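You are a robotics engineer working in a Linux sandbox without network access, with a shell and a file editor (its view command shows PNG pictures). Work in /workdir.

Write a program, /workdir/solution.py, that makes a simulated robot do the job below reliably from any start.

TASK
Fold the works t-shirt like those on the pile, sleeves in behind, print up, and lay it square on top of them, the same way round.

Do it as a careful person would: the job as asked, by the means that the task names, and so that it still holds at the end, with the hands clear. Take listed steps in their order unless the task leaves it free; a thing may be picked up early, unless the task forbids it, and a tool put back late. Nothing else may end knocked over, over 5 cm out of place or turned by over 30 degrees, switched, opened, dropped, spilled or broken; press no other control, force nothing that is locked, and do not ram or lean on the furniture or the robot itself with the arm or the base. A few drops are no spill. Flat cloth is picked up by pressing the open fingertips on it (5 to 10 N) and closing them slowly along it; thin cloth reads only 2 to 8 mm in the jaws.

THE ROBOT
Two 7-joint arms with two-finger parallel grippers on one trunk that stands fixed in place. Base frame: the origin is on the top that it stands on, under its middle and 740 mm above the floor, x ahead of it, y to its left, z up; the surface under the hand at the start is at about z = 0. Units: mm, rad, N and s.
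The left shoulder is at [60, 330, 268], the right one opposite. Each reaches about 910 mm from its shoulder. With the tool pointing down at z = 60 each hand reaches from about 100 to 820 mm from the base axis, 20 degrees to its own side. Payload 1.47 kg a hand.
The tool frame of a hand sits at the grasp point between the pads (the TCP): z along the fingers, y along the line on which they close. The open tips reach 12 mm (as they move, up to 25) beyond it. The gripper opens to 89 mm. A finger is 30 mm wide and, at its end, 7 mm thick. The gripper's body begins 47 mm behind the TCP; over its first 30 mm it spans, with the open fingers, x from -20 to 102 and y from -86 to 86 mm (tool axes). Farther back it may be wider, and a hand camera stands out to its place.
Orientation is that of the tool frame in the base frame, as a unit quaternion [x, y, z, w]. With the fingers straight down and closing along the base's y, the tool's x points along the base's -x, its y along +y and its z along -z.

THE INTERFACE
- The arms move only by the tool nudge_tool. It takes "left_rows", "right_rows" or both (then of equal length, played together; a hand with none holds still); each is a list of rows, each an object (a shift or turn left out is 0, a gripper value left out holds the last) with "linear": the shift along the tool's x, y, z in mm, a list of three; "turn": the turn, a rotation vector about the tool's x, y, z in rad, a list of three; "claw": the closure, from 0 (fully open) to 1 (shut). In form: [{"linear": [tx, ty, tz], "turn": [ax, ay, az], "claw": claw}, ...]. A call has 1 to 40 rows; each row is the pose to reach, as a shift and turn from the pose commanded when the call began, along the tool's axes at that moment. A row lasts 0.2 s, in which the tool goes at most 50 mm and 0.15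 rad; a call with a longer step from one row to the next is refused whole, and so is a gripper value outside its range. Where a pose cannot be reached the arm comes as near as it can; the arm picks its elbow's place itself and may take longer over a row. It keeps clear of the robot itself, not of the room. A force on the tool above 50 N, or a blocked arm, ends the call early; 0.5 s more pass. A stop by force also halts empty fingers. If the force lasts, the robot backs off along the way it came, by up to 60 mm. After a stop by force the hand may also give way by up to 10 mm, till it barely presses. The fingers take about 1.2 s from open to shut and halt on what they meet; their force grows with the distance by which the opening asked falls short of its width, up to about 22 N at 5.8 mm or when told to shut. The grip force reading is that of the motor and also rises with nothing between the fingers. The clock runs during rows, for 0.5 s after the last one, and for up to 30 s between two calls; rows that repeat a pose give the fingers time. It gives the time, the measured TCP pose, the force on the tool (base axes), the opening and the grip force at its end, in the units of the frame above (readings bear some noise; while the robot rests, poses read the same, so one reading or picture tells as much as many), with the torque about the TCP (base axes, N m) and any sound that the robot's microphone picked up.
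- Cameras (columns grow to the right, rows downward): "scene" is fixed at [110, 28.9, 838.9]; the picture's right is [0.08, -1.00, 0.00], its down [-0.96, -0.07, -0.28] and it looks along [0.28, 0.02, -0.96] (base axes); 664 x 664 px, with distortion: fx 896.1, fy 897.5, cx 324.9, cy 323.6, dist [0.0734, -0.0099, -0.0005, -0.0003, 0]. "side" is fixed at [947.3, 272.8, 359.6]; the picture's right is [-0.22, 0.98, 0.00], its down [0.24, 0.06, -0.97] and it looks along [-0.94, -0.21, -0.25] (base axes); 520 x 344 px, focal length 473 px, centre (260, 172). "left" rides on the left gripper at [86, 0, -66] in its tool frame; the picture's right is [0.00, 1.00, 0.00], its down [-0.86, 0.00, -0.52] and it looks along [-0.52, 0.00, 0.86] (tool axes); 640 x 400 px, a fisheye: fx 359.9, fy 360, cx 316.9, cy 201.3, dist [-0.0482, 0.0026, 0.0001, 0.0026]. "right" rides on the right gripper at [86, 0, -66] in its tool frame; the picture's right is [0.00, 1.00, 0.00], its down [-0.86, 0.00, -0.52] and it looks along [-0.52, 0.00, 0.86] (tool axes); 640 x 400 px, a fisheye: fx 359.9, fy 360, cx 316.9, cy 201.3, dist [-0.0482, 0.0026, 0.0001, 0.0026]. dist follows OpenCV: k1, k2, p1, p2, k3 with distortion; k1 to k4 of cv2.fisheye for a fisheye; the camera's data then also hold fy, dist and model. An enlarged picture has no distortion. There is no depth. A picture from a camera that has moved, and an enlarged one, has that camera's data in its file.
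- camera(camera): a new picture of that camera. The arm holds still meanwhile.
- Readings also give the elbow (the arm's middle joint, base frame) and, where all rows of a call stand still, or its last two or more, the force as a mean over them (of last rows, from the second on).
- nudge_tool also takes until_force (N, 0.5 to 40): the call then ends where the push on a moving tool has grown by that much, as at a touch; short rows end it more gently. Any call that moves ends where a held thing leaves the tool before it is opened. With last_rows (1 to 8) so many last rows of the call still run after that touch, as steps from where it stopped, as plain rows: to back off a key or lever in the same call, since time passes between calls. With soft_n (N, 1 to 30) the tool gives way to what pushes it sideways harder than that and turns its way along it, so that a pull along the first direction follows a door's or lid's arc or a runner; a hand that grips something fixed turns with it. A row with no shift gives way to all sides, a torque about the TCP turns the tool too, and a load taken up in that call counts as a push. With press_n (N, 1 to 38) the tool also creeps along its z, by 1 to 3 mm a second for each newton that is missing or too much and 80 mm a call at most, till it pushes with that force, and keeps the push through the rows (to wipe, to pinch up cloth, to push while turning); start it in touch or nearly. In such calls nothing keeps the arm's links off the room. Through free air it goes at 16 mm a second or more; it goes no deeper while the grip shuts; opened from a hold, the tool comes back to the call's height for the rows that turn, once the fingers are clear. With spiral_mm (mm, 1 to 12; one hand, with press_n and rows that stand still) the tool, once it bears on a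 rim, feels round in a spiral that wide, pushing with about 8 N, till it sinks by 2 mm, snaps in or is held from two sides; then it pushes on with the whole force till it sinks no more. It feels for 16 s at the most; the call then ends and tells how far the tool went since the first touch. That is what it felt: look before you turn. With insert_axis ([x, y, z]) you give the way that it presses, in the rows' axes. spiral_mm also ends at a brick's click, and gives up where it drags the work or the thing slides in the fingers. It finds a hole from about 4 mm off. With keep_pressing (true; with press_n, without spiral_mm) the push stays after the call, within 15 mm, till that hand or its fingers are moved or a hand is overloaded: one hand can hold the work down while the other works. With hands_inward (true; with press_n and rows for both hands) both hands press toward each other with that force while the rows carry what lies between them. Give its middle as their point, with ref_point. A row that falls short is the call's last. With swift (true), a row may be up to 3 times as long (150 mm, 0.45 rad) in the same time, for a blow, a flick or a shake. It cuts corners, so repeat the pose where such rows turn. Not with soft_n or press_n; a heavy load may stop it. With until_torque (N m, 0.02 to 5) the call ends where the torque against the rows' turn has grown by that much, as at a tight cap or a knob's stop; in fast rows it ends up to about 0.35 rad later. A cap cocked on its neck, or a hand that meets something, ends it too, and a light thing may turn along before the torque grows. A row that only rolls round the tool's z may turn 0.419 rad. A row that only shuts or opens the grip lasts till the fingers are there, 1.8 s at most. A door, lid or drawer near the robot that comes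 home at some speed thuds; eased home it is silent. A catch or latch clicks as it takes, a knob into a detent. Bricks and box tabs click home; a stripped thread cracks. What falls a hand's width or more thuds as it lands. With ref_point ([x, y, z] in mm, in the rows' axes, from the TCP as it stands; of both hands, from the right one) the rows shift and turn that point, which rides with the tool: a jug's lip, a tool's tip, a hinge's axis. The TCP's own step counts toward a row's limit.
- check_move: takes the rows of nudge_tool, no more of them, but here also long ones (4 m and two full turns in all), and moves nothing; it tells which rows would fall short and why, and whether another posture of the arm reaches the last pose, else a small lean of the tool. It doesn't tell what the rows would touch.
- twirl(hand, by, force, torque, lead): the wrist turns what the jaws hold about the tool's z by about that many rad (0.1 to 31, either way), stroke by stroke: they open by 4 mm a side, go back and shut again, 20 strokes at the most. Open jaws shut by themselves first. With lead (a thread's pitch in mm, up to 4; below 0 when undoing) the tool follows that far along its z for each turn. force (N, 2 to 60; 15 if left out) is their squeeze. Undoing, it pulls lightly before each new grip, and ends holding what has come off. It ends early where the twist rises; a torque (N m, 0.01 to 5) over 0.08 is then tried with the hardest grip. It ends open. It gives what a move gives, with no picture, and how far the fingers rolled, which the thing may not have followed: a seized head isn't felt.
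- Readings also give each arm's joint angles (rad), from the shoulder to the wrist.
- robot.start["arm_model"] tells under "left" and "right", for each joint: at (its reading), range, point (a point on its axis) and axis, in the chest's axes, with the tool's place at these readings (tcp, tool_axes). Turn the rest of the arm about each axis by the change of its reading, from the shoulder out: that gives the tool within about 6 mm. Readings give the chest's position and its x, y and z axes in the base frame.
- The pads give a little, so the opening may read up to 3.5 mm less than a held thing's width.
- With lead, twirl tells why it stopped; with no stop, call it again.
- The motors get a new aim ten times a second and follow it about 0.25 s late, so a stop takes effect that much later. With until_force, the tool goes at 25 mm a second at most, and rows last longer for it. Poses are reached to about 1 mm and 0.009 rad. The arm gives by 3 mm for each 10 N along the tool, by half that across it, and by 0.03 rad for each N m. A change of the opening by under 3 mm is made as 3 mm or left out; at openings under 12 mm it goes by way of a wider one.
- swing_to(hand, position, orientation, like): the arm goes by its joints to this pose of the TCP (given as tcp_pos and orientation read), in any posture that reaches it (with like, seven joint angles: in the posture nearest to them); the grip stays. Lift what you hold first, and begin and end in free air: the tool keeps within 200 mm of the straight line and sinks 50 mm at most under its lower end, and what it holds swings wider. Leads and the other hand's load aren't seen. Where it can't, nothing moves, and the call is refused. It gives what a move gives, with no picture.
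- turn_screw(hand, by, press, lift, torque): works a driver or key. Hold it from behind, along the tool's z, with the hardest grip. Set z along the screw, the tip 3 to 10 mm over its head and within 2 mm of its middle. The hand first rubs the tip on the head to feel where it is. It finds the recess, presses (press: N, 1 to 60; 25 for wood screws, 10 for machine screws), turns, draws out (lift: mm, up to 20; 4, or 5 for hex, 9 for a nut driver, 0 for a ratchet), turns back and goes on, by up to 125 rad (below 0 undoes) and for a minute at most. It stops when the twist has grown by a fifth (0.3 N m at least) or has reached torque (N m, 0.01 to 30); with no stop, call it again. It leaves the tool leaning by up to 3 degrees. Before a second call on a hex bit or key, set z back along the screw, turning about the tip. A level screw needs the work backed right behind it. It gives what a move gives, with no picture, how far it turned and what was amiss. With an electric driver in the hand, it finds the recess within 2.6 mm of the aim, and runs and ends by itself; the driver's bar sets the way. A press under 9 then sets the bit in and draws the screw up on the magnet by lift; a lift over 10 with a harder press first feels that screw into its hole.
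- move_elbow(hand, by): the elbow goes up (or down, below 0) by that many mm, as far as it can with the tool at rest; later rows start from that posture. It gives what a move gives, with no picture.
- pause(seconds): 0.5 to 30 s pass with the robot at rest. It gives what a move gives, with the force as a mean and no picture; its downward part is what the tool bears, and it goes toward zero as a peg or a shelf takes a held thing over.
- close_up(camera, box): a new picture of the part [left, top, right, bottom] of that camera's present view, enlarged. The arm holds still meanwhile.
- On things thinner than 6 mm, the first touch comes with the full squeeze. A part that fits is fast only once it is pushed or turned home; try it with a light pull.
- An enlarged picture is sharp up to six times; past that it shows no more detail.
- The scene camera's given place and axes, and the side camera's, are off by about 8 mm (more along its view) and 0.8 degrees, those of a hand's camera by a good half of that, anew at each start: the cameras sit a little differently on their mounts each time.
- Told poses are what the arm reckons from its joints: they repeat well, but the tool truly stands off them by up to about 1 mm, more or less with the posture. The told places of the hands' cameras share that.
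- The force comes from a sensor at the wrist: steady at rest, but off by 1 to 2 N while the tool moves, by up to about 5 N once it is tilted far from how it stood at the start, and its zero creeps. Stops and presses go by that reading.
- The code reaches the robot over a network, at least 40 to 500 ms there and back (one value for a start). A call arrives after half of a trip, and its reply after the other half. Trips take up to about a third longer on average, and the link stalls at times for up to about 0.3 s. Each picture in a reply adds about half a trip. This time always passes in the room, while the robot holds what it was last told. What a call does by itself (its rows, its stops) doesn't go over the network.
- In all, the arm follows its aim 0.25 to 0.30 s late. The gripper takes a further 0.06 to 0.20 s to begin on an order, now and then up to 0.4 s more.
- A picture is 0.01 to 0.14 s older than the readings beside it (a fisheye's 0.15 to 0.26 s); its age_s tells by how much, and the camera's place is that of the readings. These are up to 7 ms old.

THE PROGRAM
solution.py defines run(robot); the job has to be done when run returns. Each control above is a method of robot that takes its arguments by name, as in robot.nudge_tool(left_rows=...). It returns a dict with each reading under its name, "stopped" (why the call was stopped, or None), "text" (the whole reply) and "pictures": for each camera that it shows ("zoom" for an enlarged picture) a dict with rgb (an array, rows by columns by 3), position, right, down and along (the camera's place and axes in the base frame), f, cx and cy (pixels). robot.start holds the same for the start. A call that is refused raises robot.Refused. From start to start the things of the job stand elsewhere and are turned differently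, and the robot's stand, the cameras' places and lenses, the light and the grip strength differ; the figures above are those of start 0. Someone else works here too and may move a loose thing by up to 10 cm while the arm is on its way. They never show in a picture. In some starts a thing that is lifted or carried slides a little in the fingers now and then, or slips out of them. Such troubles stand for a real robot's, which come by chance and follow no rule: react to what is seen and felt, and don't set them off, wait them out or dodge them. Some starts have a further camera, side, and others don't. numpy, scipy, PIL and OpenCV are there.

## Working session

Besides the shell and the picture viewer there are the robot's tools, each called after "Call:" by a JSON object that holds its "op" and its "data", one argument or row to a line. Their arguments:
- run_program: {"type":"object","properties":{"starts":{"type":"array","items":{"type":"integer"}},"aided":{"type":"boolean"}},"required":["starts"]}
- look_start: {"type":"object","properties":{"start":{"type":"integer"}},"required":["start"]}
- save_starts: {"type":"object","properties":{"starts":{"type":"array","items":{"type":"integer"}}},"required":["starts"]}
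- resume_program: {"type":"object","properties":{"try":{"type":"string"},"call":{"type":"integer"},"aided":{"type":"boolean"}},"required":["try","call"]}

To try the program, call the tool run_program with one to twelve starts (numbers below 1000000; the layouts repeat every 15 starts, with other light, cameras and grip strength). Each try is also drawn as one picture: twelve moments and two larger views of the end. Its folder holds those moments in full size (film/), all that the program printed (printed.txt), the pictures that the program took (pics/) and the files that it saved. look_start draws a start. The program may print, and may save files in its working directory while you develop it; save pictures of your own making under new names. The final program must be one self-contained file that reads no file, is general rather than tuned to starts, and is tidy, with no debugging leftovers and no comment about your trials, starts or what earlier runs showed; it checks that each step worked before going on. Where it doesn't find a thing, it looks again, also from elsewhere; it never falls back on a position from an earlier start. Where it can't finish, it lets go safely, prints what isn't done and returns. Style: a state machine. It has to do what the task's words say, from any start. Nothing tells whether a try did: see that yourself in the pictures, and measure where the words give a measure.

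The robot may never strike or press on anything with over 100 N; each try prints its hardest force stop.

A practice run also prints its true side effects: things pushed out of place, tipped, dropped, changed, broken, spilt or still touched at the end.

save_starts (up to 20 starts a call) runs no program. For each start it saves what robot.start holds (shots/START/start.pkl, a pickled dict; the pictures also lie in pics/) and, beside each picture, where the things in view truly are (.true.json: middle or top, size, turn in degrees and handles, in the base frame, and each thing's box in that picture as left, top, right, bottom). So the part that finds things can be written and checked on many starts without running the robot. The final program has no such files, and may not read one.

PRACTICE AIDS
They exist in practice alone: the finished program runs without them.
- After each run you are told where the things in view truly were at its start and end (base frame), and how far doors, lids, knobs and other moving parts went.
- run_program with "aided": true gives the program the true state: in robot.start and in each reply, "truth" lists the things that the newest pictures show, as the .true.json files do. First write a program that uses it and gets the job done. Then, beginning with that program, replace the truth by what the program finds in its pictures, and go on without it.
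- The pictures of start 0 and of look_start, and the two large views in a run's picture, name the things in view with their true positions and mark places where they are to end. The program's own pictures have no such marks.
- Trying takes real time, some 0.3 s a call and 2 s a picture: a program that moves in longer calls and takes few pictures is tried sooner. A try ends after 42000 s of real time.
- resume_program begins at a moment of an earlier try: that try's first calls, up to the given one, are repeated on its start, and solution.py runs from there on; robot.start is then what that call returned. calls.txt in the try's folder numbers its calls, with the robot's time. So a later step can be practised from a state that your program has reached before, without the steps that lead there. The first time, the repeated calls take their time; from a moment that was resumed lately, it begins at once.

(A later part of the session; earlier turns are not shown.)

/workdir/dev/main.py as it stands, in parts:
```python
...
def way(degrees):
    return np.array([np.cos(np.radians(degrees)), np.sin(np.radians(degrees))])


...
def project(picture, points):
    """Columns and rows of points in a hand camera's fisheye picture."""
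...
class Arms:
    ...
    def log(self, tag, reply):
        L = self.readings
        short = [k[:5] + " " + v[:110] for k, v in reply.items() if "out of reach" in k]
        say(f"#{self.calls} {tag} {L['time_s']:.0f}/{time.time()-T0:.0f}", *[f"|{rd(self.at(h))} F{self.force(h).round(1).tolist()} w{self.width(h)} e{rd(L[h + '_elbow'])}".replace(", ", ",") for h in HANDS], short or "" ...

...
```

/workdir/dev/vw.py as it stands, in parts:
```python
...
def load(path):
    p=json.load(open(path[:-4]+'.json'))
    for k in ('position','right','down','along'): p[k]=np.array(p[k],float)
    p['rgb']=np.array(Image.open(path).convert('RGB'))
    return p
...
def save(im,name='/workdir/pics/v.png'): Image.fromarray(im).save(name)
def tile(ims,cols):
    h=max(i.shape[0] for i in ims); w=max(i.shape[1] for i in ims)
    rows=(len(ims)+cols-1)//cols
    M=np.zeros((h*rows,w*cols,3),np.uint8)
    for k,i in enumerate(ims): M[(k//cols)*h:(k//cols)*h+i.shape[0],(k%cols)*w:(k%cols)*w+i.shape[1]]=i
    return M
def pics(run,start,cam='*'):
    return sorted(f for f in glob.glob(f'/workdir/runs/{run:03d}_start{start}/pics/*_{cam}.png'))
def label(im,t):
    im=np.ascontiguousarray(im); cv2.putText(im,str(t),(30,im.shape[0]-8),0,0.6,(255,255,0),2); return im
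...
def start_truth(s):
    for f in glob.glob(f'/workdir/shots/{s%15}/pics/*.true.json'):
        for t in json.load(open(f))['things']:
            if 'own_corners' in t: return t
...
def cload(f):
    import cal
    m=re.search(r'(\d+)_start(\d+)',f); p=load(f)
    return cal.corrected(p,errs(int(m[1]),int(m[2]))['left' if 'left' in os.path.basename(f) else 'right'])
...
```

Call:
{"op": "run_program", "data": {
  "starts": [48,62,75,76,81,82,83,84,85,86,87,89],
  "aided": true
}}

```text
start 48: the program ran to its end; ended at 191 s after 101 calls; force stops 0; side effects: none; picture: runs/024_start48/film.png
truly, at the start (base frame, mm): blue works t-shirt middle [308.0, -146.0, 12.0], its own corners (two of the hem, then the upper outer ends) [[613.0, -341.0, 10.0], [528.0, 81.0, 2.0], [139.0, 154.0, 7.0], [194.0, -372.0, 40.0]], the middle of its top edge [159.0, -143.0, 2.0], 56% lying open; folded works t-shirt middle [366.0, 401.0, 29.0], turned 98.0 degrees; folded works t-shirt middle [349.0, 399.0, 9.0], turned 95.0 degrees
truly, at the end (base frame, mm): blue works t-shirt middle [375.0, 425.0, 50.0], its own corners (two of the hem, then the upper outer ends) [[282.0, 387.0, 45.0], [253.0, 459.0, 45.0], [309.0, 375.0, 53.0], [299.0, 451.0, 40.0]], the middle of its top edge [191.0, 387.0, 41.0], 30% lying open; folded works t-shirt middle [364.0, 404.0, 29.0], turned 99.0 degrees; folded works t-shirt middle [349.0, 397.0, 9.0], turned 97.0 degrees
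Done: the shirt lies folded on the pile.

start 62: the program ran to its end; ended at 163 s after 102 calls; force stops 0; side effects: wt pile was pushed out of place; picture: runs/024_start62/film.png
truly, at the start (base frame, mm): blue works t-shirt middle [319.0, 43.0, 12.0], its own corners (two of the hem, then the upper outer ends) [[592.0, -194.0, 10.0], [571.0, 235.0, 2.0], [196.0, 365.0, 7.0], [173.0, -164.0, 40.0]], the middle of its top edge [172.0, 68.0, 2.0], 56% lying open; folded works t-shirt middle [312.0, 610.0, 29.0], turned 99.0 degrees; folded works t-shirt middle [295.0, 606.0, 9.0], turned 96.0 degrees
truly, at the end (base frame, mm): blue works t-shirt middle [399.0, -303.0, 4.0], its own corners (two of the hem, then the upper outer ends) [[283.0, -501.0, -32.0], [289.0, -99.0, 3.0], [364.0, -68.0, 2.0], [357.0, -512.0, -17.0]], the middle of its top edge [232.0, -306.0, 2.0], 45% lying open; folded works t-shirt middle [381.0, 130.0, 29.0], turned 84.0 degrees; folded works t-shirt middle [365.0, 142.0, 9.0], turned 82.0 degrees
In take_side: the shirt has been moved.
In take_side: the shirt has been moved.
In take_side: the shirt has been moved.
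In take_side: the shirt has been moved.
Not done: the shirt is not folded and on the pile; the pile is not back in its place

start 75: the program ran to its end; ended at 172 s after 101 calls; force stops 0; side effects: none; picture: runs/024_start75/film.png
truly, at the start (base frame, mm): blue works t-shirt middle [329.0, 128.0, 12.0], its own corners (two of the hem, then the upper outer ends) [[611.0, -99.0, 10.0], [572.0, 330.0, 2.0], [193.0, 444.0, 7.0], [191.0, -84.0, 40.0]], the middle of its top edge [181.0, 147.0, 2.0], 56% lying open; folded works t-shirt middle [397.0, 670.0, 29.0], turned 82.0 degrees; folded works t-shirt middle [382.0, 682.0, 9.0], turned 80.0 degrees
truly, at the end (base frame, mm): blue works t-shirt middle [427.0, 672.0, 52.0], its own corners (two of the hem, then the upper outer ends) [[373.0, 695.0, 48.0], [342.0, 763.0, 44.0], [335.0, 637.0, 45.0], [374.0, 724.0, 40.0]], the middle of its top edge [233.0, 677.0, 41.0], 31% lying open; yellow hex key middle [330.0, -780.0, 45.0], turned 90.0 degrees; folded works t-shirt middle [397.0, 674.0, 29.0], turned 84.0 degrees; folded works t-shirt middle [381.0, 685.0, 9.0], turned 82.0 degrees
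Not done: the shirt sticks out over the pile

start 76: the program ran to its end; ended at 193 s after 105 calls; force stops 0; side effects: none; picture: runs/024_start76/film.png
truly, at the start (base frame, mm): blue works t-shirt middle [327.0, 36.0, 12.0], its own corners (two of the hem, then the upper outer ends) [[621.0, -176.0, 10.0], [561.0, 250.0, 2.0], [176.0, 345.0, 7.0], [201.0, -183.0, 40.0]], the middle of its top edge [179.0, 47.0, 2.0], 56% lying open
truly, at the end (base frame, mm): blue works t-shirt middle [374.0, 619.0, 51.0], its own corners (two of the hem, then the upper outer ends) [[245.0, 615.0, 41.0], [281.0, 686.0, 51.0], [314.0, 600.0, 61.0], [325.0, 650.0, 40.0]], the middle of its top edge [207.0, 665.0, 41.0], 28% lying open; folded works t-shirt middle [363.0, 606.0, 29.0], turned 77.0 degrees; yellow hex key middle [330.0, -830.0, 45.0], turned 90.0 degrees
Not done: the shirt does not lie square on the pile

start 81: the program ran to its end; ended at 166 s after 105 calls; force stops 0; side effects: none; picture: runs/024_start81/film.png
truly, at the start (base frame, mm): blue works t-shirt middle [343.0, 70.0, 12.0], its own corners (two of the hem, then the upper outer ends) [[642.0, -133.0, 10.0], [570.0, 291.0, 2.0], [183.0, 375.0, 7.0], [222.0, -152.0, 41.0]], the middle of its top edge [194.0, 78.0, 2.0], 57% lying open; folded works t-shirt middle [389.0, 631.0, 29.0], turned 84.0 degrees; folded works t-shirt middle [373.0, 646.0, 9.0], turned 82.0 degrees
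truly, at the end (base frame, mm): blue works t-shirt middle [412.0, 641.0, 51.0], its own corners (two of the hem, then the upper outer ends) [[323.0, 641.0, 45.0], [327.0, 712.0, 44.0], [324.0, 625.0, 58.0], [358.0, 655.0, 40.0]], the middle of its top edge [226.0, 641.0, 41.0], 30% lying open; yellow hex key middle [330.0, -830.0, 45.0], turned 90.0 degrees
Done: the shirt lies folded on the pile.

start 82: the program ran to its end; ended at 164 s after 101 calls; force stops 0; side effects: none; picture: runs/024_start82/film.png
truly, at the start (base frame, mm): blue works t-shirt middle [320.0, -158.0, 12.0], its own corners (two of the hem, then the upper outer ends) [[641.0, -324.0, 10.0], [519.0, 88.0, 2.0], [125.0, 126.0, 7.0], [226.0, -393.0, 41.0]], the middle of its top edge [172.0, -168.0, 2.0], 56% lying open
truly, at the end (base frame, mm): blue works t-shirt middle [408.0, 434.0, 51.0], its own corners (two of the hem, then the upper outer ends) [[306.0, 361.0, 45.0], [289.0, 439.0, 47.0], [353.0, 369.0, 53.0], [345.0, 447.0, 40.0]], the middle of its top edge [244.0, 380.0, 41.0], 30% lying open; folded works t-shirt middle [396.0, 428.0, 29.0], turned 108.0 degrees; folded works t-shirt middle [382.0, 428.0, 9.0], turned 107.0 degrees
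Done: the shirt lies folded on the pile.

start 83: the program ran to its end; ended at 178 s after 104 calls; force stops 0; side effects: none; picture: runs/024_start83/film.png
truly, at the start (base frame, mm): blue works t-shirt middle [348.0, 75.0, 12.0], its own corners (two of the hem, then the upper outer ends) [[635.0, -146.0, 10.0], [588.0, 281.0, 2.0], [207.0, 389.0, 7.0], [215.0, -140.0, 40.0]], the middle of its top edge [200.0, 91.0, 2.0], 57% lying open
truly, at the end (base frame, mm): blue works t-shirt middle [381.0, 625.0, 51.0], its own corners (two of the hem, then the upper outer ends) [[256.0, 611.0, 47.0], [280.0, 688.0, 49.0], [315.0, 595.0, 51.0], [323.0, 680.0, 44.0]], the middle of its top edge [216.0, 682.0, 41.0], 29% lying open; folded works t-shirt middle [371.0, 619.0, 29.0], turned 76.0 degrees; yellow hex key middle [330.0, -830.0, 45.0], turned 90.0 degrees
Not done: the shirt does not lie square on the pile

start 84: the program ran to its end; ended at 178 s after 109 calls; force stops 0; side effects: none; picture: runs/024_start84/film.png
truly, at the start (base frame, mm): blue works t-shirt middle [325.0, -90.0, 12.0], its own corners (two of the hem, then the upper outer ends) [[606.0, -318.0, 10.0], [570.0, 110.0, 2.0], [192.0, 228.0, 7.0], [186.0, -301.0, 40.0]], the middle of its top edge [178.0, -70.0, 2.0], 56% lying open
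truly, at the end (base frame, mm): blue works t-shirt middle [361.0, 483.0, 51.0], its own corners (two of the hem, then the upper outer ends) [[268.0, 453.0, 45.0], [237.0, 519.0, 48.0], [277.0, 467.0, 60.0], [283.0, 505.0, 40.0]], the middle of its top edge [186.0, 493.0, 41.0], 29% lying open; folded works t-shirt middle [346.0, 467.0, 29.0], turned 93.0 degrees; folded works t-shirt middle [330.0, 467.0, 9.0], turned 91.0 degrees
Not done: the shirt does not lie square on the pile

start 85: the program ran to its end; ended at 175 s after 103 calls; force stops 0; side effects: none; picture: runs/024_start85/film.png
truly, at the start (base frame, mm): blue works t-shirt middle [342.0, -59.0, 12.0], its own corners (two of the hem, then the upper outer ends) [[631.0, -277.0, 10.0], [581.0, 150.0, 2.0], [199.0, 254.0, 8.0], [211.0, -277.0, 41.0]], the middle of its top edge [196.0, -43.0, 2.0], 57% lying open
truly, at the end (base frame, mm): blue works t-shirt middle [373.0, 474.0, 52.0], its own corners (two of the hem, then the upper outer ends) [[275.0, 487.0, 49.0], [271.0, 563.0, 45.0], [300.0, 458.0, 56.0], [313.0, 496.0, 40.0]], the middle of its top edge [207.0, 506.0, 41.0], 29% lying open; folded works t-shirt middle [364.0, 480.0, 29.0], turned 81.0 degrees; folded works t-shirt middle [350.0, 488.0, 9.0], turned 79.0 degrees
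Done: the shirt lies folded on the pile.

start 86: the program ran to its end; ended at 168 s after 105 calls; force stops 0; side effects: none; picture: runs/024_start86/film.png
truly, at the start (base frame, mm): blue works t-shirt middle [326.0, 44.0, 12.0], its own corners (two of the hem, then the upper outer ends) [[616.0, -172.0, 10.0], [562.0, 254.0, 2.0], [179.0, 355.0, 7.0], [196.0, -173.0, 41.0]], the middle of its top edge [178.0, 57.0, 2.0], 56% lying open; folded works t-shirt middle [363.0, 600.0, 29.0], turned 94.0 degrees; folded works t-shirt middle [346.0, 603.0, 9.0], turned 91.0 degrees
truly, at the end (base frame, mm): blue works t-shirt middle [376.0, 606.0, 52.0], its own corners (two of the hem, then the upper outer ends) [[254.0, 547.0, 41.0], [290.0, 630.0, 51.0], [325.0, 548.0, 48.0], [320.0, 643.0, 45.0]], the middle of its top edge [218.0, 592.0, 57.0], 28% lying open; folded works t-shirt middle [364.0, 604.0, 29.0], turned 96.0 degrees; folded works t-shirt middle [348.0, 598.0, 9.0], turned 94.0 degrees; yellow hex key middle [330.0, -830.0, 45.0], turned 90.0 degrees
Done: the shirt lies folded on the pile.

start 87: the program ran to its end; ended at 212 s after 113 calls; force stops 0; side effects: none; picture: runs/024_start87/film.png
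truly, at the start (base frame, mm): blue works t-shirt middle [309.0, -99.0, 12.0], its own corners (two of the hem, then the upper outer ends) [[618.0, -289.0, 10.0], [526.0, 132.0, 2.0], [136.0, 198.0, 7.0], [199.0, -327.0, 40.0]], the middle of its top edge [161.0, -99.0, 2.0], 57% lying open
truly, at the end (base frame, mm): blue works t-shirt middle [361.0, 454.0, 51.0], its own corners (two of the hem, then the upper outer ends) [[222.0, 393.0, 41.0], [245.0, 468.0, 41.0], [296.0, 414.0, 63.0], [295.0, 488.0, 40.0]], the middle of its top edge [192.0, 478.0, 41.0], 28% lying open; folded works t-shirt middle [357.0, 447.0, 29.0], turned 91.0 degrees; folded works t-shirt middle [340.0, 450.0, 9.0], turned 88.0 degrees
Not done: the shirt does not lie square on the pile

start 89: the program ran to its end; ended at 216 s after 114 calls; force stops 0; side effects: none; picture: runs/024_start89/film.png
truly, at the start (base frame, mm): blue works t-shirt middle [332.0, 46.0, 12.0], its own corners (two of the hem, then the upper outer ends) [[632.0, -156.0, 10.0], [558.0, 267.0, 2.0], [171.0, 351.0, 7.0], [212.0, -177.0, 40.0]], the middle of its top edge [183.0, 53.0, 2.0], 56% lying open; folded works t-shirt middle [377.0, 639.0, 29.0], turned 110.0 degrees; folded works t-shirt middle [363.0, 644.0, 9.0], turned 108.0 degrees
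truly, at the end (base frame, mm): blue works t-shirt middle [367.0, 642.0, 50.0], its own corners (two of the hem, then the upper outer ends) [[261.0, 586.0, 44.0], [236.0, 638.0, 43.0], [323.0, 591.0, 52.0], [279.0, 670.0, 40.0]], the middle of its top edge [195.0, 575.0, 41.0], 30% lying open; folded works t-shirt middle [362.0, 637.0, 29.0], turned 112.0 degrees; folded works t-shirt middle [349.0, 641.0, 9.0], turned 110.0 degrees; yellow hex key middle [330.0, -830.0, 45.0], turned 90.0 degrees
Done: the shirt lies folded on the pile.
```

```bash
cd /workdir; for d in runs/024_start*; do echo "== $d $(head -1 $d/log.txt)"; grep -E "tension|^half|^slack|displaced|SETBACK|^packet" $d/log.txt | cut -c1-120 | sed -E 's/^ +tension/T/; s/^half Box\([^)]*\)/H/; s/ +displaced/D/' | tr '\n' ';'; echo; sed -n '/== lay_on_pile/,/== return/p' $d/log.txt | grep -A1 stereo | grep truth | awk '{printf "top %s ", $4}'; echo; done
```

```text
== runs/024_start48 {'pat': 2}
D 16 0;D 101 104;T 0 0.4 377;T 14 1.1 390;T 24 2.2 400;T 30 2.9 406;H skew -2.2 length 364 collar 16 sides [-253, 273];slack [11, 19] v [80, 334];H skew -1.8 length 367 collar 6 sides [-253, 273];slack [-2, 1] v [88, 338];D 99 4;D 0 0;D 0 0;packet Box([403, 153] -2.9 [374, 292]) print Box([355, 172] -3.2 [38, 182]) [-48, 24];D 0 0;packet Box([371, 416] 12.4 [373, 293]) print Box([319, 422] 12.0 [38, 184]) [-49, 25];
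top 75 top 75 
== runs/024_start62 {'pat': 1}
D 20 2;D 25 32;T 0 0.4 376;T 14 1.0 390;T 25 1.9 402;T 31 2.2 407;T 37 2.8 412;H skew -2.1 length 355 collar 12 sides [-234, 254];slack [12, 19] v [62, 324];H skew -2.0 length 358 collar 2 sides [-230, 253];slack [2, 4] v [69, 328];D 61 76;D 0 1105;SETBACK the shirt has been moved;H skew -1.5 length 358 collar 2 sides [-231, 253];slack [2, 4] v [70, 328];D 0 1204;SETBACK the shirt has been moved;H skew -1.7 length 358 collar 2 sides [-231, 253];slack [2, 4] v [69, 328];D 0 1307;SETBACK the shirt has been moved;H skew -1.7 length 359 collar 3 sides [-233, 253];slack [3, 3] v [72, 329];D 0 1035;SETBACK the shirt has been moved;packet Box([393, 131] -5.1 [329, 262]) print Box([376, 130] -6.1 [35, 173]) [-13, -2];

== runs/024_start75 {'pat': 1}
D 151 22;D 205 614;T 0 0.6 377;T 14 1.7 390;T 21 2.3 397;T 27 3.0 402;H skew -2.2 length 380 collar 8 sides [-167, 280];slack [9, 6] v [113, 350];H skew -2.6 length 382 collar 0 sides [-166, 280];slack [0, 2] v [115, 351];D 124 2;D 0 63;D 0 0;packet Box([405, 159] -6.0 [394, 282]) print Box([345, 162] -6.2 [36, 186]) [-49, -1];D 11 0;packet Box([418, 677] -5.5 [393, 282]) print Box([357, 680] -5.5 [36, 185]) [-47, 2];
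top 83 top 76 
== runs/024_start76 {'pat': 2, 'pull': 5}
D 27 0;D 22 0;T 0 0.5 379;T 14 0.8 393;T 27 1.3 406;T 36 2.0 415;T 42 3.0 420;H skew -1.2 length 355 collar 8 sides [-278, 256];slack [12, 9] v [63, 325];H skew -0.6 length 358 collar 2 sides [-279, 253];slack [5, 6] v [70, 328];D 196 0;D 0 0;D 0 0;packet Box([383, 156] -4.8 [355, 295]) print Box([343, 181] -3.8 [36, 182]) [-47, 35];D 40 0;packet Box([365, 623] -12.0 [355, 296]) print Box([329, 654] -11.4 [36, 183]) [-35, 35];
top 84 top 84 
== runs/024_start81 {'pat': 2, 'open1': 60}
D 79 0;D 11 0;T 0 0.5 375;T 14 1.3 390;T 24 1.8 398;T 30 2.3 404;T 36 2.9 410;H skew -0.1 length 372 collar 18 sides [-210, 281];slack [12, 18] v [102, 345];H skew 0.0 length 376 collar 7 sides [-210, 282];slack [0, 3] v [112, 349];D 130 0;D 0 0;D 0 0;packet Box([402, 176] -4.2 [371, 289]) print Box([351, 180] -4.3 [36, 189]) [-47, 9];D 18 0;packet Box([401, 647] -3.2 [371, 290]) print Box([351, 650] -3.2 [35, 188]) [-46, 11];
top 80 top 82 
== runs/024_start82 {'pat': 1, 'pull': 5}
D 0 0;D 124 0;T 0 0.2 378;T 14 0.6 391;T 28 1.5 405;T 36 2.5 413;H skew -0.4 length 356 collar 15 sides [-262, 266];slack [14, 13] v [71, 329];H skew -0.5 length 360 collar 4 sides [-261, 266];slack [0, 1] v [78, 333];D 104 0;D 0 76;D 0 0;packet Box([406, 126] 2.9 [359, 289]) print Box([362, 126] 4.0 [36, 181]) [-47, 0];D 0 0;packet Box([398, 430] 18.4 [360, 289]) print Box([357, 418] 19.8 [37, 181]) [-56, 0];
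top 85 top 85 
== runs/024_start83 {'pat': 2}
D 81 0;D 0 0;T 0 0.2 374;T 14 0.6 388;T 28 1.5 402;T 36 2.1 408;T 42 2.9 414;H skew -0.7 length 360 collar 13 sides [-226, 262];slack [10, 6] v [76, 332];H skew -0.2 length 363 collar 6 sides [-228, 261];slack [1, 1] v [83, 335];D 176 0;D 0 50;D 0 0;packet Box([380, 153] -5.2 [359, 292]) print Box([337, 179] -4.6 [35, 185]) [-51, 34];D 29 0;packet Box([372, 634] -13.6 [359, 293]) print Box([334, 665] -13.1 [36, 186]) [-43, 33];
top 73 top 93 
== runs/024_start84 {'pat': 2, 'open1': 60}
D 0 0;D 130 0;T 0 1.1 383;T 11 1.9 393;T 17 2.5 399;H skew -3.6 length 363 collar 17 sides [-258, 264];slack [17, 23] v [77, 332];H skew -2.8 length 366 collar 5 sides [-259, 265];slack [2, 3] v [84, 335];D 200 0;D 0 20;D 0 0;packet Box([397, 151] -5.2 [367, 297]) print Box([347, 180] -6.7 [37, 178]) [-47, 39];D 43 0;packet Box([354, 487] 4.7 [368, 298]) print Box([301, 506] 3.2 [38, 177]) [-43, 39];D 43 0;packet Box([355, 484] 4.2 [367, 298]) print Box([302, 504] 2.4 [37, 176]) [-43, 36];
top 82 top 80 
== runs/024_start85 {'pat': 1}
D 0 0;D 97 0;T 0 0.7 379;T 13 1.4 393;T 22 1.6 401;H skew -3.0 length 363 collar 12 sides [-241, 252];slack [12, 24] v [76, 332];H skew -2.3 length 364 collar 4 sides [-242, 250];slack [-2, 2] v [81, 334];D 241 0;D 0 0;D 0 0;packet Box([384, 128] -5.0 [364, 299]) print Box([338, 135] -8.1 [37, 186]) [-53, 0];D 0 0;packet Box([363, 479] -7.5 [363, 299]) print Box([317, 487] -10.9 [37, 187]) [-47, -3];
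top 85 top 85 
== runs/024_start86 {'pat': 1, 'open2': 58, 'press': 8}
D 0 0;D 22 0;T 0 -0.1 380;T 14 0.4 393;T 28 1.4 407;T 37 2.0 415;T 43 2.5 421;H skew 3.1 length 349 collar 14 sides [-235, 257];slack [11, 15] v [62, 324];H skew 3.4 length 352 collar 9 sides [-235, 254];slack [5, 8] v [68, 327];D 232 0;D 0 2;D 0 0;packet Box([402, 142] -4.8 [357, 290]) print Box([359, 146] -4.1 [37, 188]) [-42, -3];D 14 0;packet Box([368, 604] 7.0 [359, 291]) print Box([325, 599] 7.6 [37, 189]) [-42, -2];
top 76 top 74 
== runs/024_start87 {'pat': 2, 'open2': 58, 'press': 8}
D 16 0;D 126 0;T 0 0.0 379;T 14 0.9 392;T 26 1.7 404;T 32 1.7 411;H skew 0.9 length 350 collar 12 sides [-266, 257];slack [13, 10] v [62, 323];H skew 1.8 length 352 collar 9 sides [-266, 254];slack [8, 4] v [65, 326];H skew 1.7 length 352 collar 7 sides [-265, 254];slack [6, 4] v [65, 326];D 108 0;D 0 436;D 0 0;packet Box([387, 146] -7.5 [351, 290]) print Box([346, 175] -6.2 [39, 180]) [-48, 34];D 29 0;packet Box([358, 459] 0.0 [352, 288]) print Box([315, 481] 0.5 [37, 179]) [-45, 34];
top 78 top 90 
== runs/024_start89 {'pat': 1}
D 225 0;D 20 25;T 0 1.3 379;T 9 1.8 387;T 15 2.4 393;H skew -3.5 length 355 collar 12 sides [-223, 246];slack [14, 23] v [62, 324];H skew -2.5 length 357 collar 4 sides [-223, 242];slack [1, 9] v [67, 327];H skew -2.3 length 358 collar 2 sides [-223, 242];slack [-1, -1] v [68, 328];D 108 0;D 0 0;D 0 0;packet Box([405, 128] 6.3 [357, 282]) print Box([362, 118] 5.4 [37, 182]) [-50, -4];D 0 0;packet Box([360, 640] 22.4 [355, 282]) print Box([322, 619] 21.6 [37, 183]) [-65, -3];
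top 79 top 79 
```

```bash
cd /workdir && cat > dev/hm.py <<'E'
"""./py hm.py RUN [starts]: ortho picture and height map of each packet, before and after the pat"""
from vw import *
import os; os.chdir('/tmp')
import main as M
from multiprocessing import Pool
run=int(sys.argv[1]); S=[int(a) for a in sys.argv[2:]] or sorted(int(f.split('start')[1]) for f in glob.glob(f'/workdir/runs/{run:03d}_start*'))
def one(s):
    d=f'/workdir/runs/{run:03d}_start{s}'; L=open(d+'/log.txt').read().split('\n')
    I=[i for i,l in enumerate(L) if l.startswith('stereo')]
    if not I: return []
    T=[l for l in L[:I[0]] if 'tpile' in l and ', 29]' in l]; x,y,_,t=map(float,re.findall(r'-?[\d.]+',T[-1])); t-=90
    a=np.array([np.cos(np.radians(t)),np.sin(np.radians(t))]); b=np.array([-a[1],a[0]])
    V,U=np.meshgrid(np.arange(215,-215,-1.),np.arange(185,-185,-1.),indexing='ij')
    F=[f for f in pics(run,s,'left') if abs(json.load(open(f[:-4]+'.json'))['position'][2]-462)<22 and int(os.path.basename(f)[:3])>50]
    F=F[:len(I)]; out=[]
    for k in range(0,len(F),3):
        P=[cload(f) for f in F[k:k+3]]; Z=np.arange(0,110,2.); C=[]
        def warp(p,z,im): return cv2.remap(im,*M.project(p,np.dstack([x+V*a[0]+U*b[0],y+V*a[1]+U*b[1],z+0*V])),cv2.INTER_LINEAR)
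        G=[]
        for p in P:
            g=np.log(p['rgb'].mean(2).astype(np.float32)+20); g=cv2.GaussianBlur(g,(0,0),.8)-cv2.GaussianBlur(g,(0,0),4); G.append(np.clip(g,-.05,.05))
        B=lambda i:cv2.GaussianBlur(i,(0,0),6)
        for z in Z:
            W=[warp(p,z,g) for p,g in zip(P,G)]
            C.append(sum(B(W[i]*W[j])/np.sqrt(B(W[i]**2)*B(W[j]**2)+1e-12) for i,j in((0,1),(1,2),(0,2))))
        H=cv2.medianBlur(np.uint8(Z[np.argmax(C,0)]),9)
        im=warp(P[1],56.,P[1]['rgb']); cl=(im[...,2].astype(int)-im[...,0]>15)|(cv2.erode(cv2.dilate(np.uint8(im[...,2].astype(int)-im[...,0]>15),np.ones((41,41))),np.ones((41,41)))>0)
        hm=cv2.applyColorMap(np.uint8(np.clip((H-40.)*255/55,0,255)),cv2.COLORMAP_JET)[...,::-1]*cl[...,None]
        for i in (im,hm):
            for r in (215-186,215+186): i[r,185-143:185+143:2]=(255,255,0)
            for c in (185-143,185+143): i[215-186:215+186:2,c]=(255,255,0)
        hv=H[cv2.erode(np.uint8(cl),np.ones((15,15)))>0]
        print(s,k//3,np.percentile(hv,[5,50,90,98]),round(hv.std(),1))
        out+=[label(im,f'{s}/{k//3}'),np.ascontiguousarray(hm)]
    return out
with Pool(6) as p: R=p.map(one,S)
ims=[cv2.resize(i,None,fx=.62,fy=.62,interpolation=cv2.INTER_AREA) for r in R for i in r]
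save(tile(ims,8))
E
python3 - <<'E'
import json,glob
print([(f[-13:],round(json.load(open(f))['position'][2])) for f in sorted(glob.glob('/workdir/runs/024_start75/pics/*_left.json'))])
E
dev/py hm.py 24 | sort -n
```

```text
[('000_left.json', 384), ('003_left.json', 545), ('010_left.json', 545), ('013_left.json', 509), ('015_left.json', 526), ('020_left.json', 129), ('057_left.json', 526), ('059_left.json', 233), ('066_left.json', 524), ('071_left.json', 184), ('079_left.json', 624), ('082_left.json', 392), ('091_left.json', 464), ('093_left.json', 465), ('095_left.json', 460), ('106_left.json', 465), ('108_left.json', 464), ('110_left.json', 459), ('113_left.json', 524), ('117_left.json', 221), ('123_left.json', 525)]
48 0 [34. 62. 68. 90.] 13.4
48 1 [40. 60. 70. 90.] 12.7
75 0 [40. 56. 64. 70.] 10.2
75 1 [40. 60. 66. 72.] 11.8
76 0 [40. 68. 76. 86.] 14.2
76 1 [ 38.  72.  82. 108.] 16.9
81 0 [34. 58. 70. 76.] 13.7
81 1 [40. 62. 72. 78.] 13.4
82 0 [48. 64. 72. 84.] 11.4
82 1 [ 42.  62.  72. 104.] 14.1
83 0 [22. 62. 70. 96.] 16.2
83 1 [48. 66. 76. 94.] 12.5
84 0 [26. 60. 72. 92.] 15.6
84 1 [ 42.  66.  74. 102.] 14.5
85 0 [28. 66. 76. 96.] 16.7
85 1 [40. 66. 76. 88.] 14.8
86 0 [44. 68. 78. 94.] 14.2
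86 1 [42. 68. 78. 98.] 14.6
87 0 [46. 58. 68. 82.] 11.5
87 1 [44. 62. 72. 86.] 13.2
89 0 [46. 62. 70. 92.] 12.5
89 1 [44. 62. 70. 88.] 12.7
```

View /workdir/pics/v.png

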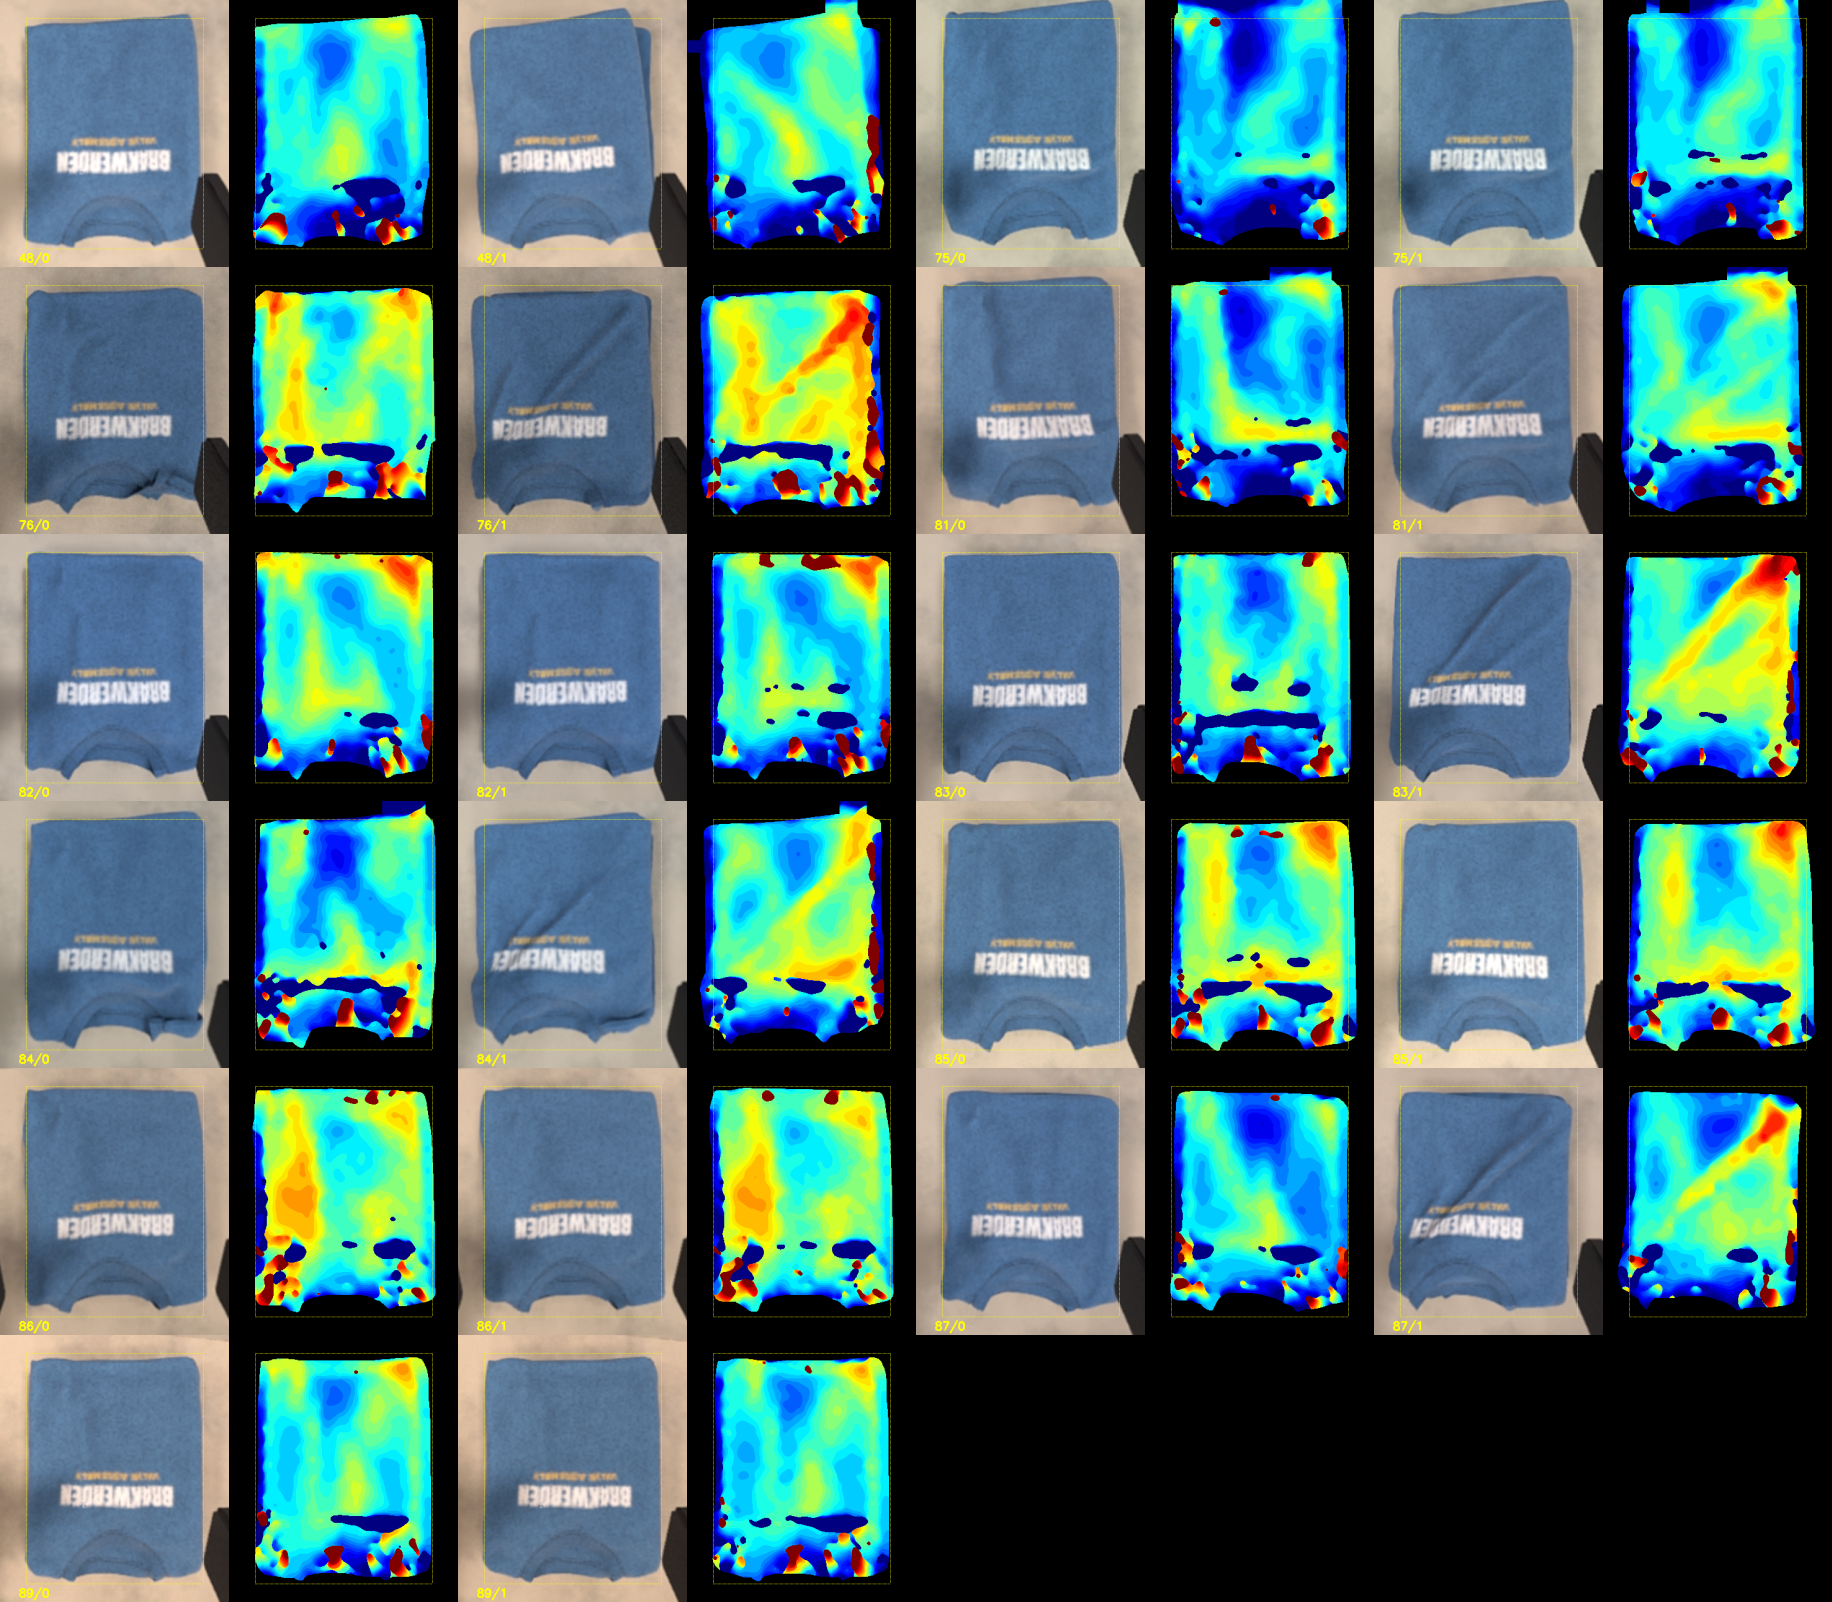

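```bash
cd /workdir
cat > dev/edge.py <<'E'
"""survey error of the shoulder grips against truth, and the edge in the hover pictures"""
from vw import *
import os; os.chdir('/tmp')
import main as M
ref=np.array(start_truth(0)['own_corners'])[:,:2]
ims=[]
for r in (20,22,23,24):
  for d in sorted(glob.glob(f'/workdir/runs/{r:03d}_start*')):
    t=open(d+'/log.txt').read(); s=int(d.split('start')[1])
    m=re.search(r'grips (-?\d+) \[(-?\d+), (-?\d+)\] \[(-?\d+), (-?\d+)\]',t)
    if not m or s==63: continue
    a=np.array(list(map(int,m.groups())),float); dep=list(map(int,re.findall(r'depth (\d+)',t)[:2]))
    c=np.array(start_truth(s)['own_corners'])[:,:2]
    A,B=c-c.mean(0),ref-ref.mean(0); th=np.arctan2((A[:,0]*B[:,1]-A[:,1]*B[:,0]).sum(),(A*B).sum()); R=np.array([[np.cos(th),-np.sin(th)],[np.sin(th),np.cos(th)]])
    to=lambda p:(p-c.mean(0))@R.T+ref.mean(0)
    h=re.search(r'skew (\S+) length (\d+)',t)
    e=[a[1:3],a[3:5]]; ref_e=[]
    for hand,p in zip(M.HANDS,e):
        f=[f for f in pics(r,s,hand)[1:] if json.load(open(f[:-4]+'.json'))['position'][2]<200]
        if not f or r==20: ref_e.append(np.nan); continue
        pic=cload(f[0]); w=M.way(a[0]); V,U=np.meshgrid(np.arange(70,-50,-1.),np.arange(60,-60,-1.),indexing='ij')
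        X=np.dstack([p[0]+V*w[0]-U*w[1],p[1]+V*w[1]+U*w[0],np.full(V.shape,6.)]); im=cv2.remap(pic['rgb'],*M.project(pic,X),cv2.INTER_LINEAR)
        rr,g,b=np.moveaxis(cv2.GaussianBlur(im.astype(np.float32),(0,0),1),-1,0); cl=(b-rr>.1*(b+rr+20))&(b>g)
        col=cl[:,55:65].mean(1)>.5; ref_e.append(V[np.max(np.nonzero(col)),0] if col.any() else np.nan)
        im[70,50:70]=(255,0,0)
        if r>22: ims.append(label(cv2.resize(im,None,fx=1.3,fy=1.3),s))
    if h:
        sk,ln=float(h[1]),int(h[2]); h1,de={20:(316,0),22:(306,10),23:(304,12),24:(307,13)}[r]
        lv,rv=ln+np.radians(sk)*205-h1, ln-np.radians(sk)*205-h1+de
    else: lv=rv=np.nan
    print(r,s,'L',to(e[0]).round(),'R',to(e[1]).round(),'close',ref_e,'dep',dep,'gripv %.0f %.0f'%(lv,rv))
save(tile(ims,10))
E
dev/py edge.py
```

```text
20 30 L [153. 304.] R [153. -26.] close [nan, nan] dep [14, 6] gripv 62 74
20 32 L [154. 321.] R [152. -39.] close [nan, nan] dep [6, 6] gripv 34 78
20 33 L [152. 321.] R [154. -40.] close [nan, nan] dep [6, 14] gripv 49 81
20 34 L [149. 305.] R [152. -25.] close [nan, nan] dep [6, 6] gripv 35 67
20 35 L [152. 303.] R [153. -26.] close [nan, nan] dep [6, 6] gripv 34 72
20 37 L [154. 321.] R [153. -39.] close [nan, nan] dep [6, 6] gripv 50 74
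20 38 L [153. 302.] R [151. -26.] close [nan, nan] dep [6, 6] gripv 46 74
20 39 L [156. 300.] R [158. -28.] close [nan, nan] dep [10, 10] gripv 58 66
20 41 L [153. 318.] R [155. -42.] close [nan, nan] dep [6, 6] gripv 30 66
20 42 L [150. 307.] R [152. -24.] close [nan, nan] dep [6, 6] gripv 32 76
20 44 L [149. 307.] R [149. -22.] close [nan, nan] dep [6, 6] gripv 49 53
22 45 L [154. 302.] R [153. -27.] close [np.float64(-7.0), np.float64(-7.0)] dep [12, 6] gripv 44 80
22 46 L [139. 309.] R [146. -22.] close [np.float64(5.0), np.float64(1.0)] dep [12, 6] gripv 38 82
22 47 L [153. 304.] R [154. -24.] close [np.float64(-7.0), np.float64(-8.0)] dep [12, 6] gripv 39 69
22 48 L [151. 306.] R [153. -24.] close [np.float64(-5.0), np.float64(-8.0)] dep [12, 10] gripv nan nan
22 49 L [153. 303.] R [157. -27.] close [np.float64(-8.0), np.float64(-7.0)] dep [12, 6] gripv 53 81
22 50 L [154. 303.] R [153. -26.] close [np.float64(-8.0), np.float64(-3.0)] dep [12, 6] gripv 54 72
22 52 L [151. 308.] R [150. -22.] close [np.float64(-3.0), np.float64(-3.0)] dep [12, 6] gripv 36 72
22 53 L [153. 302.] R [153. -26.] close [np.float64(-7.0), np.float64(-8.0)] dep [12, 6] gripv 45 61
22 55 L [153. 302.] R [153. -27.] close [np.float64(-7.0), np.float64(-10.0)] dep [12, 6] gripv 52 78
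22 57 L [152. 307.] R [153. -20.] close [np.float64(-6.0), np.float64(-9.0)] dep [12, 6] gripv 53 85
22 58 L [152. 301.] R [152. -28.] close [np.float64(-8.0), np.float64(-3.0)] dep [12, 6] gripv 46 64
22 59 L [152. 304.] R [152. -24.] close [np.float64(-5.0), np.float64(-7.0)] dep [12, 6] gripv 67 65
23 60 L [153. 303.] R [152. -27.] close [np.float64(-9.0), np.float64(-7.0)] dep [12, 6] gripv 60 66
23 61 L [144. 309.] R [147. -23.] close [np.float64(-1.0), np.float64(1.0)] dep [12, 6] gripv 65 59
23 62 L [159. 297.] R [157. -30.] close [np.float64(-12.0), np.float64(-10.0)] dep [12, 6] gripv nan nan
23 64 L [145. 307.] R [151. -24.] close [np.float64(-6.0), np.float64(-2.0)] dep [12, 6] gripv 57 79
23 67 L [155. 307.] R [154. -23.] close [np.float64(-5.0), np.float64(-6.0)] dep [12, 6] gripv 56 70
23 68 L [153. 305.] R [153. -24.] close [np.float64(-8.0), np.float64(-3.0)] dep [12, 6] gripv 59 75
23 70 L [144. 309.] R [143. -21.] close [np.float64(-2.0), np.float64(0.0)] dep [12, 6] gripv 60 68
23 72 L [151. 304.] R [153. -25.] close [np.float64(-5.0), np.float64(-5.0)] dep [12, 6] gripv 61 85
23 73 L [152. 303.] R [151. -26.] close [np.float64(-4.0), np.float64(-3.0)] dep [12, 6] gripv 53 67
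23 74 L [157. 302.] R [157. -28.] close [np.float64(-3.0), np.float64(-7.0)] dep [12, 6] gripv 60 82
24 48 L [151. 304.] R [153. -26.] close [np.float64(-5.0), np.float64(-8.0)] dep [6, 15] gripv 49 78
24 62 L [159. 297.] R [158. -30.] close [np.float64(-11.0), np.float64(-11.0)] dep [6, 6] gripv 40 69
24 75 L [158. 300.] R [156. -28.] close [np.float64(-12.0), np.float64(-16.0)] dep [6, 6] gripv 65 94
24 76 L [146. 308.] R [151. -23.] close [np.float64(0.0), np.float64(-4.0)] dep [6, 6] gripv 44 65
24 81 L [155. 303.] R [155. -25.] close [np.float64(-8.0), np.float64(-8.0)] dep [6, 6] gripv 65 78
24 82 L [153. 309.] R [153. -22.] close [np.float64(-6.0), np.float64(-5.0)] dep [6, 6] gripv 48 63
24 83 L [153. 304.] R [153. -25.] close [np.float64(-5.0), np.float64(-4.0)] dep [6, 6] gripv 50 69
24 84 L [154. 304.] R [153. -24.] close [np.float64(-5.0), np.float64(-4.0)] dep [6, 6] gripv 43 82
24 85 L [147. 306.] R [146. -24.] close [np.float64(-2.0), np.float64(-4.0)] dep [6, 6] gripv 45 80
24 86 L [151. 306.] R [151. -22.] close [np.float64(-2.0), np.float64(-2.0)] dep [6, 6] gripv 53 44
24 87 L [152. 306.] R [155. -25.] close [np.float64(-5.0), np.float64(-6.0)] dep [6, 6] gripv 46 53
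24 89 L [156. 302.] R [154. -27.] close [np.float64(-8.0), np.float64(-9.0)] dep [6, 6] gripv 35 74
```

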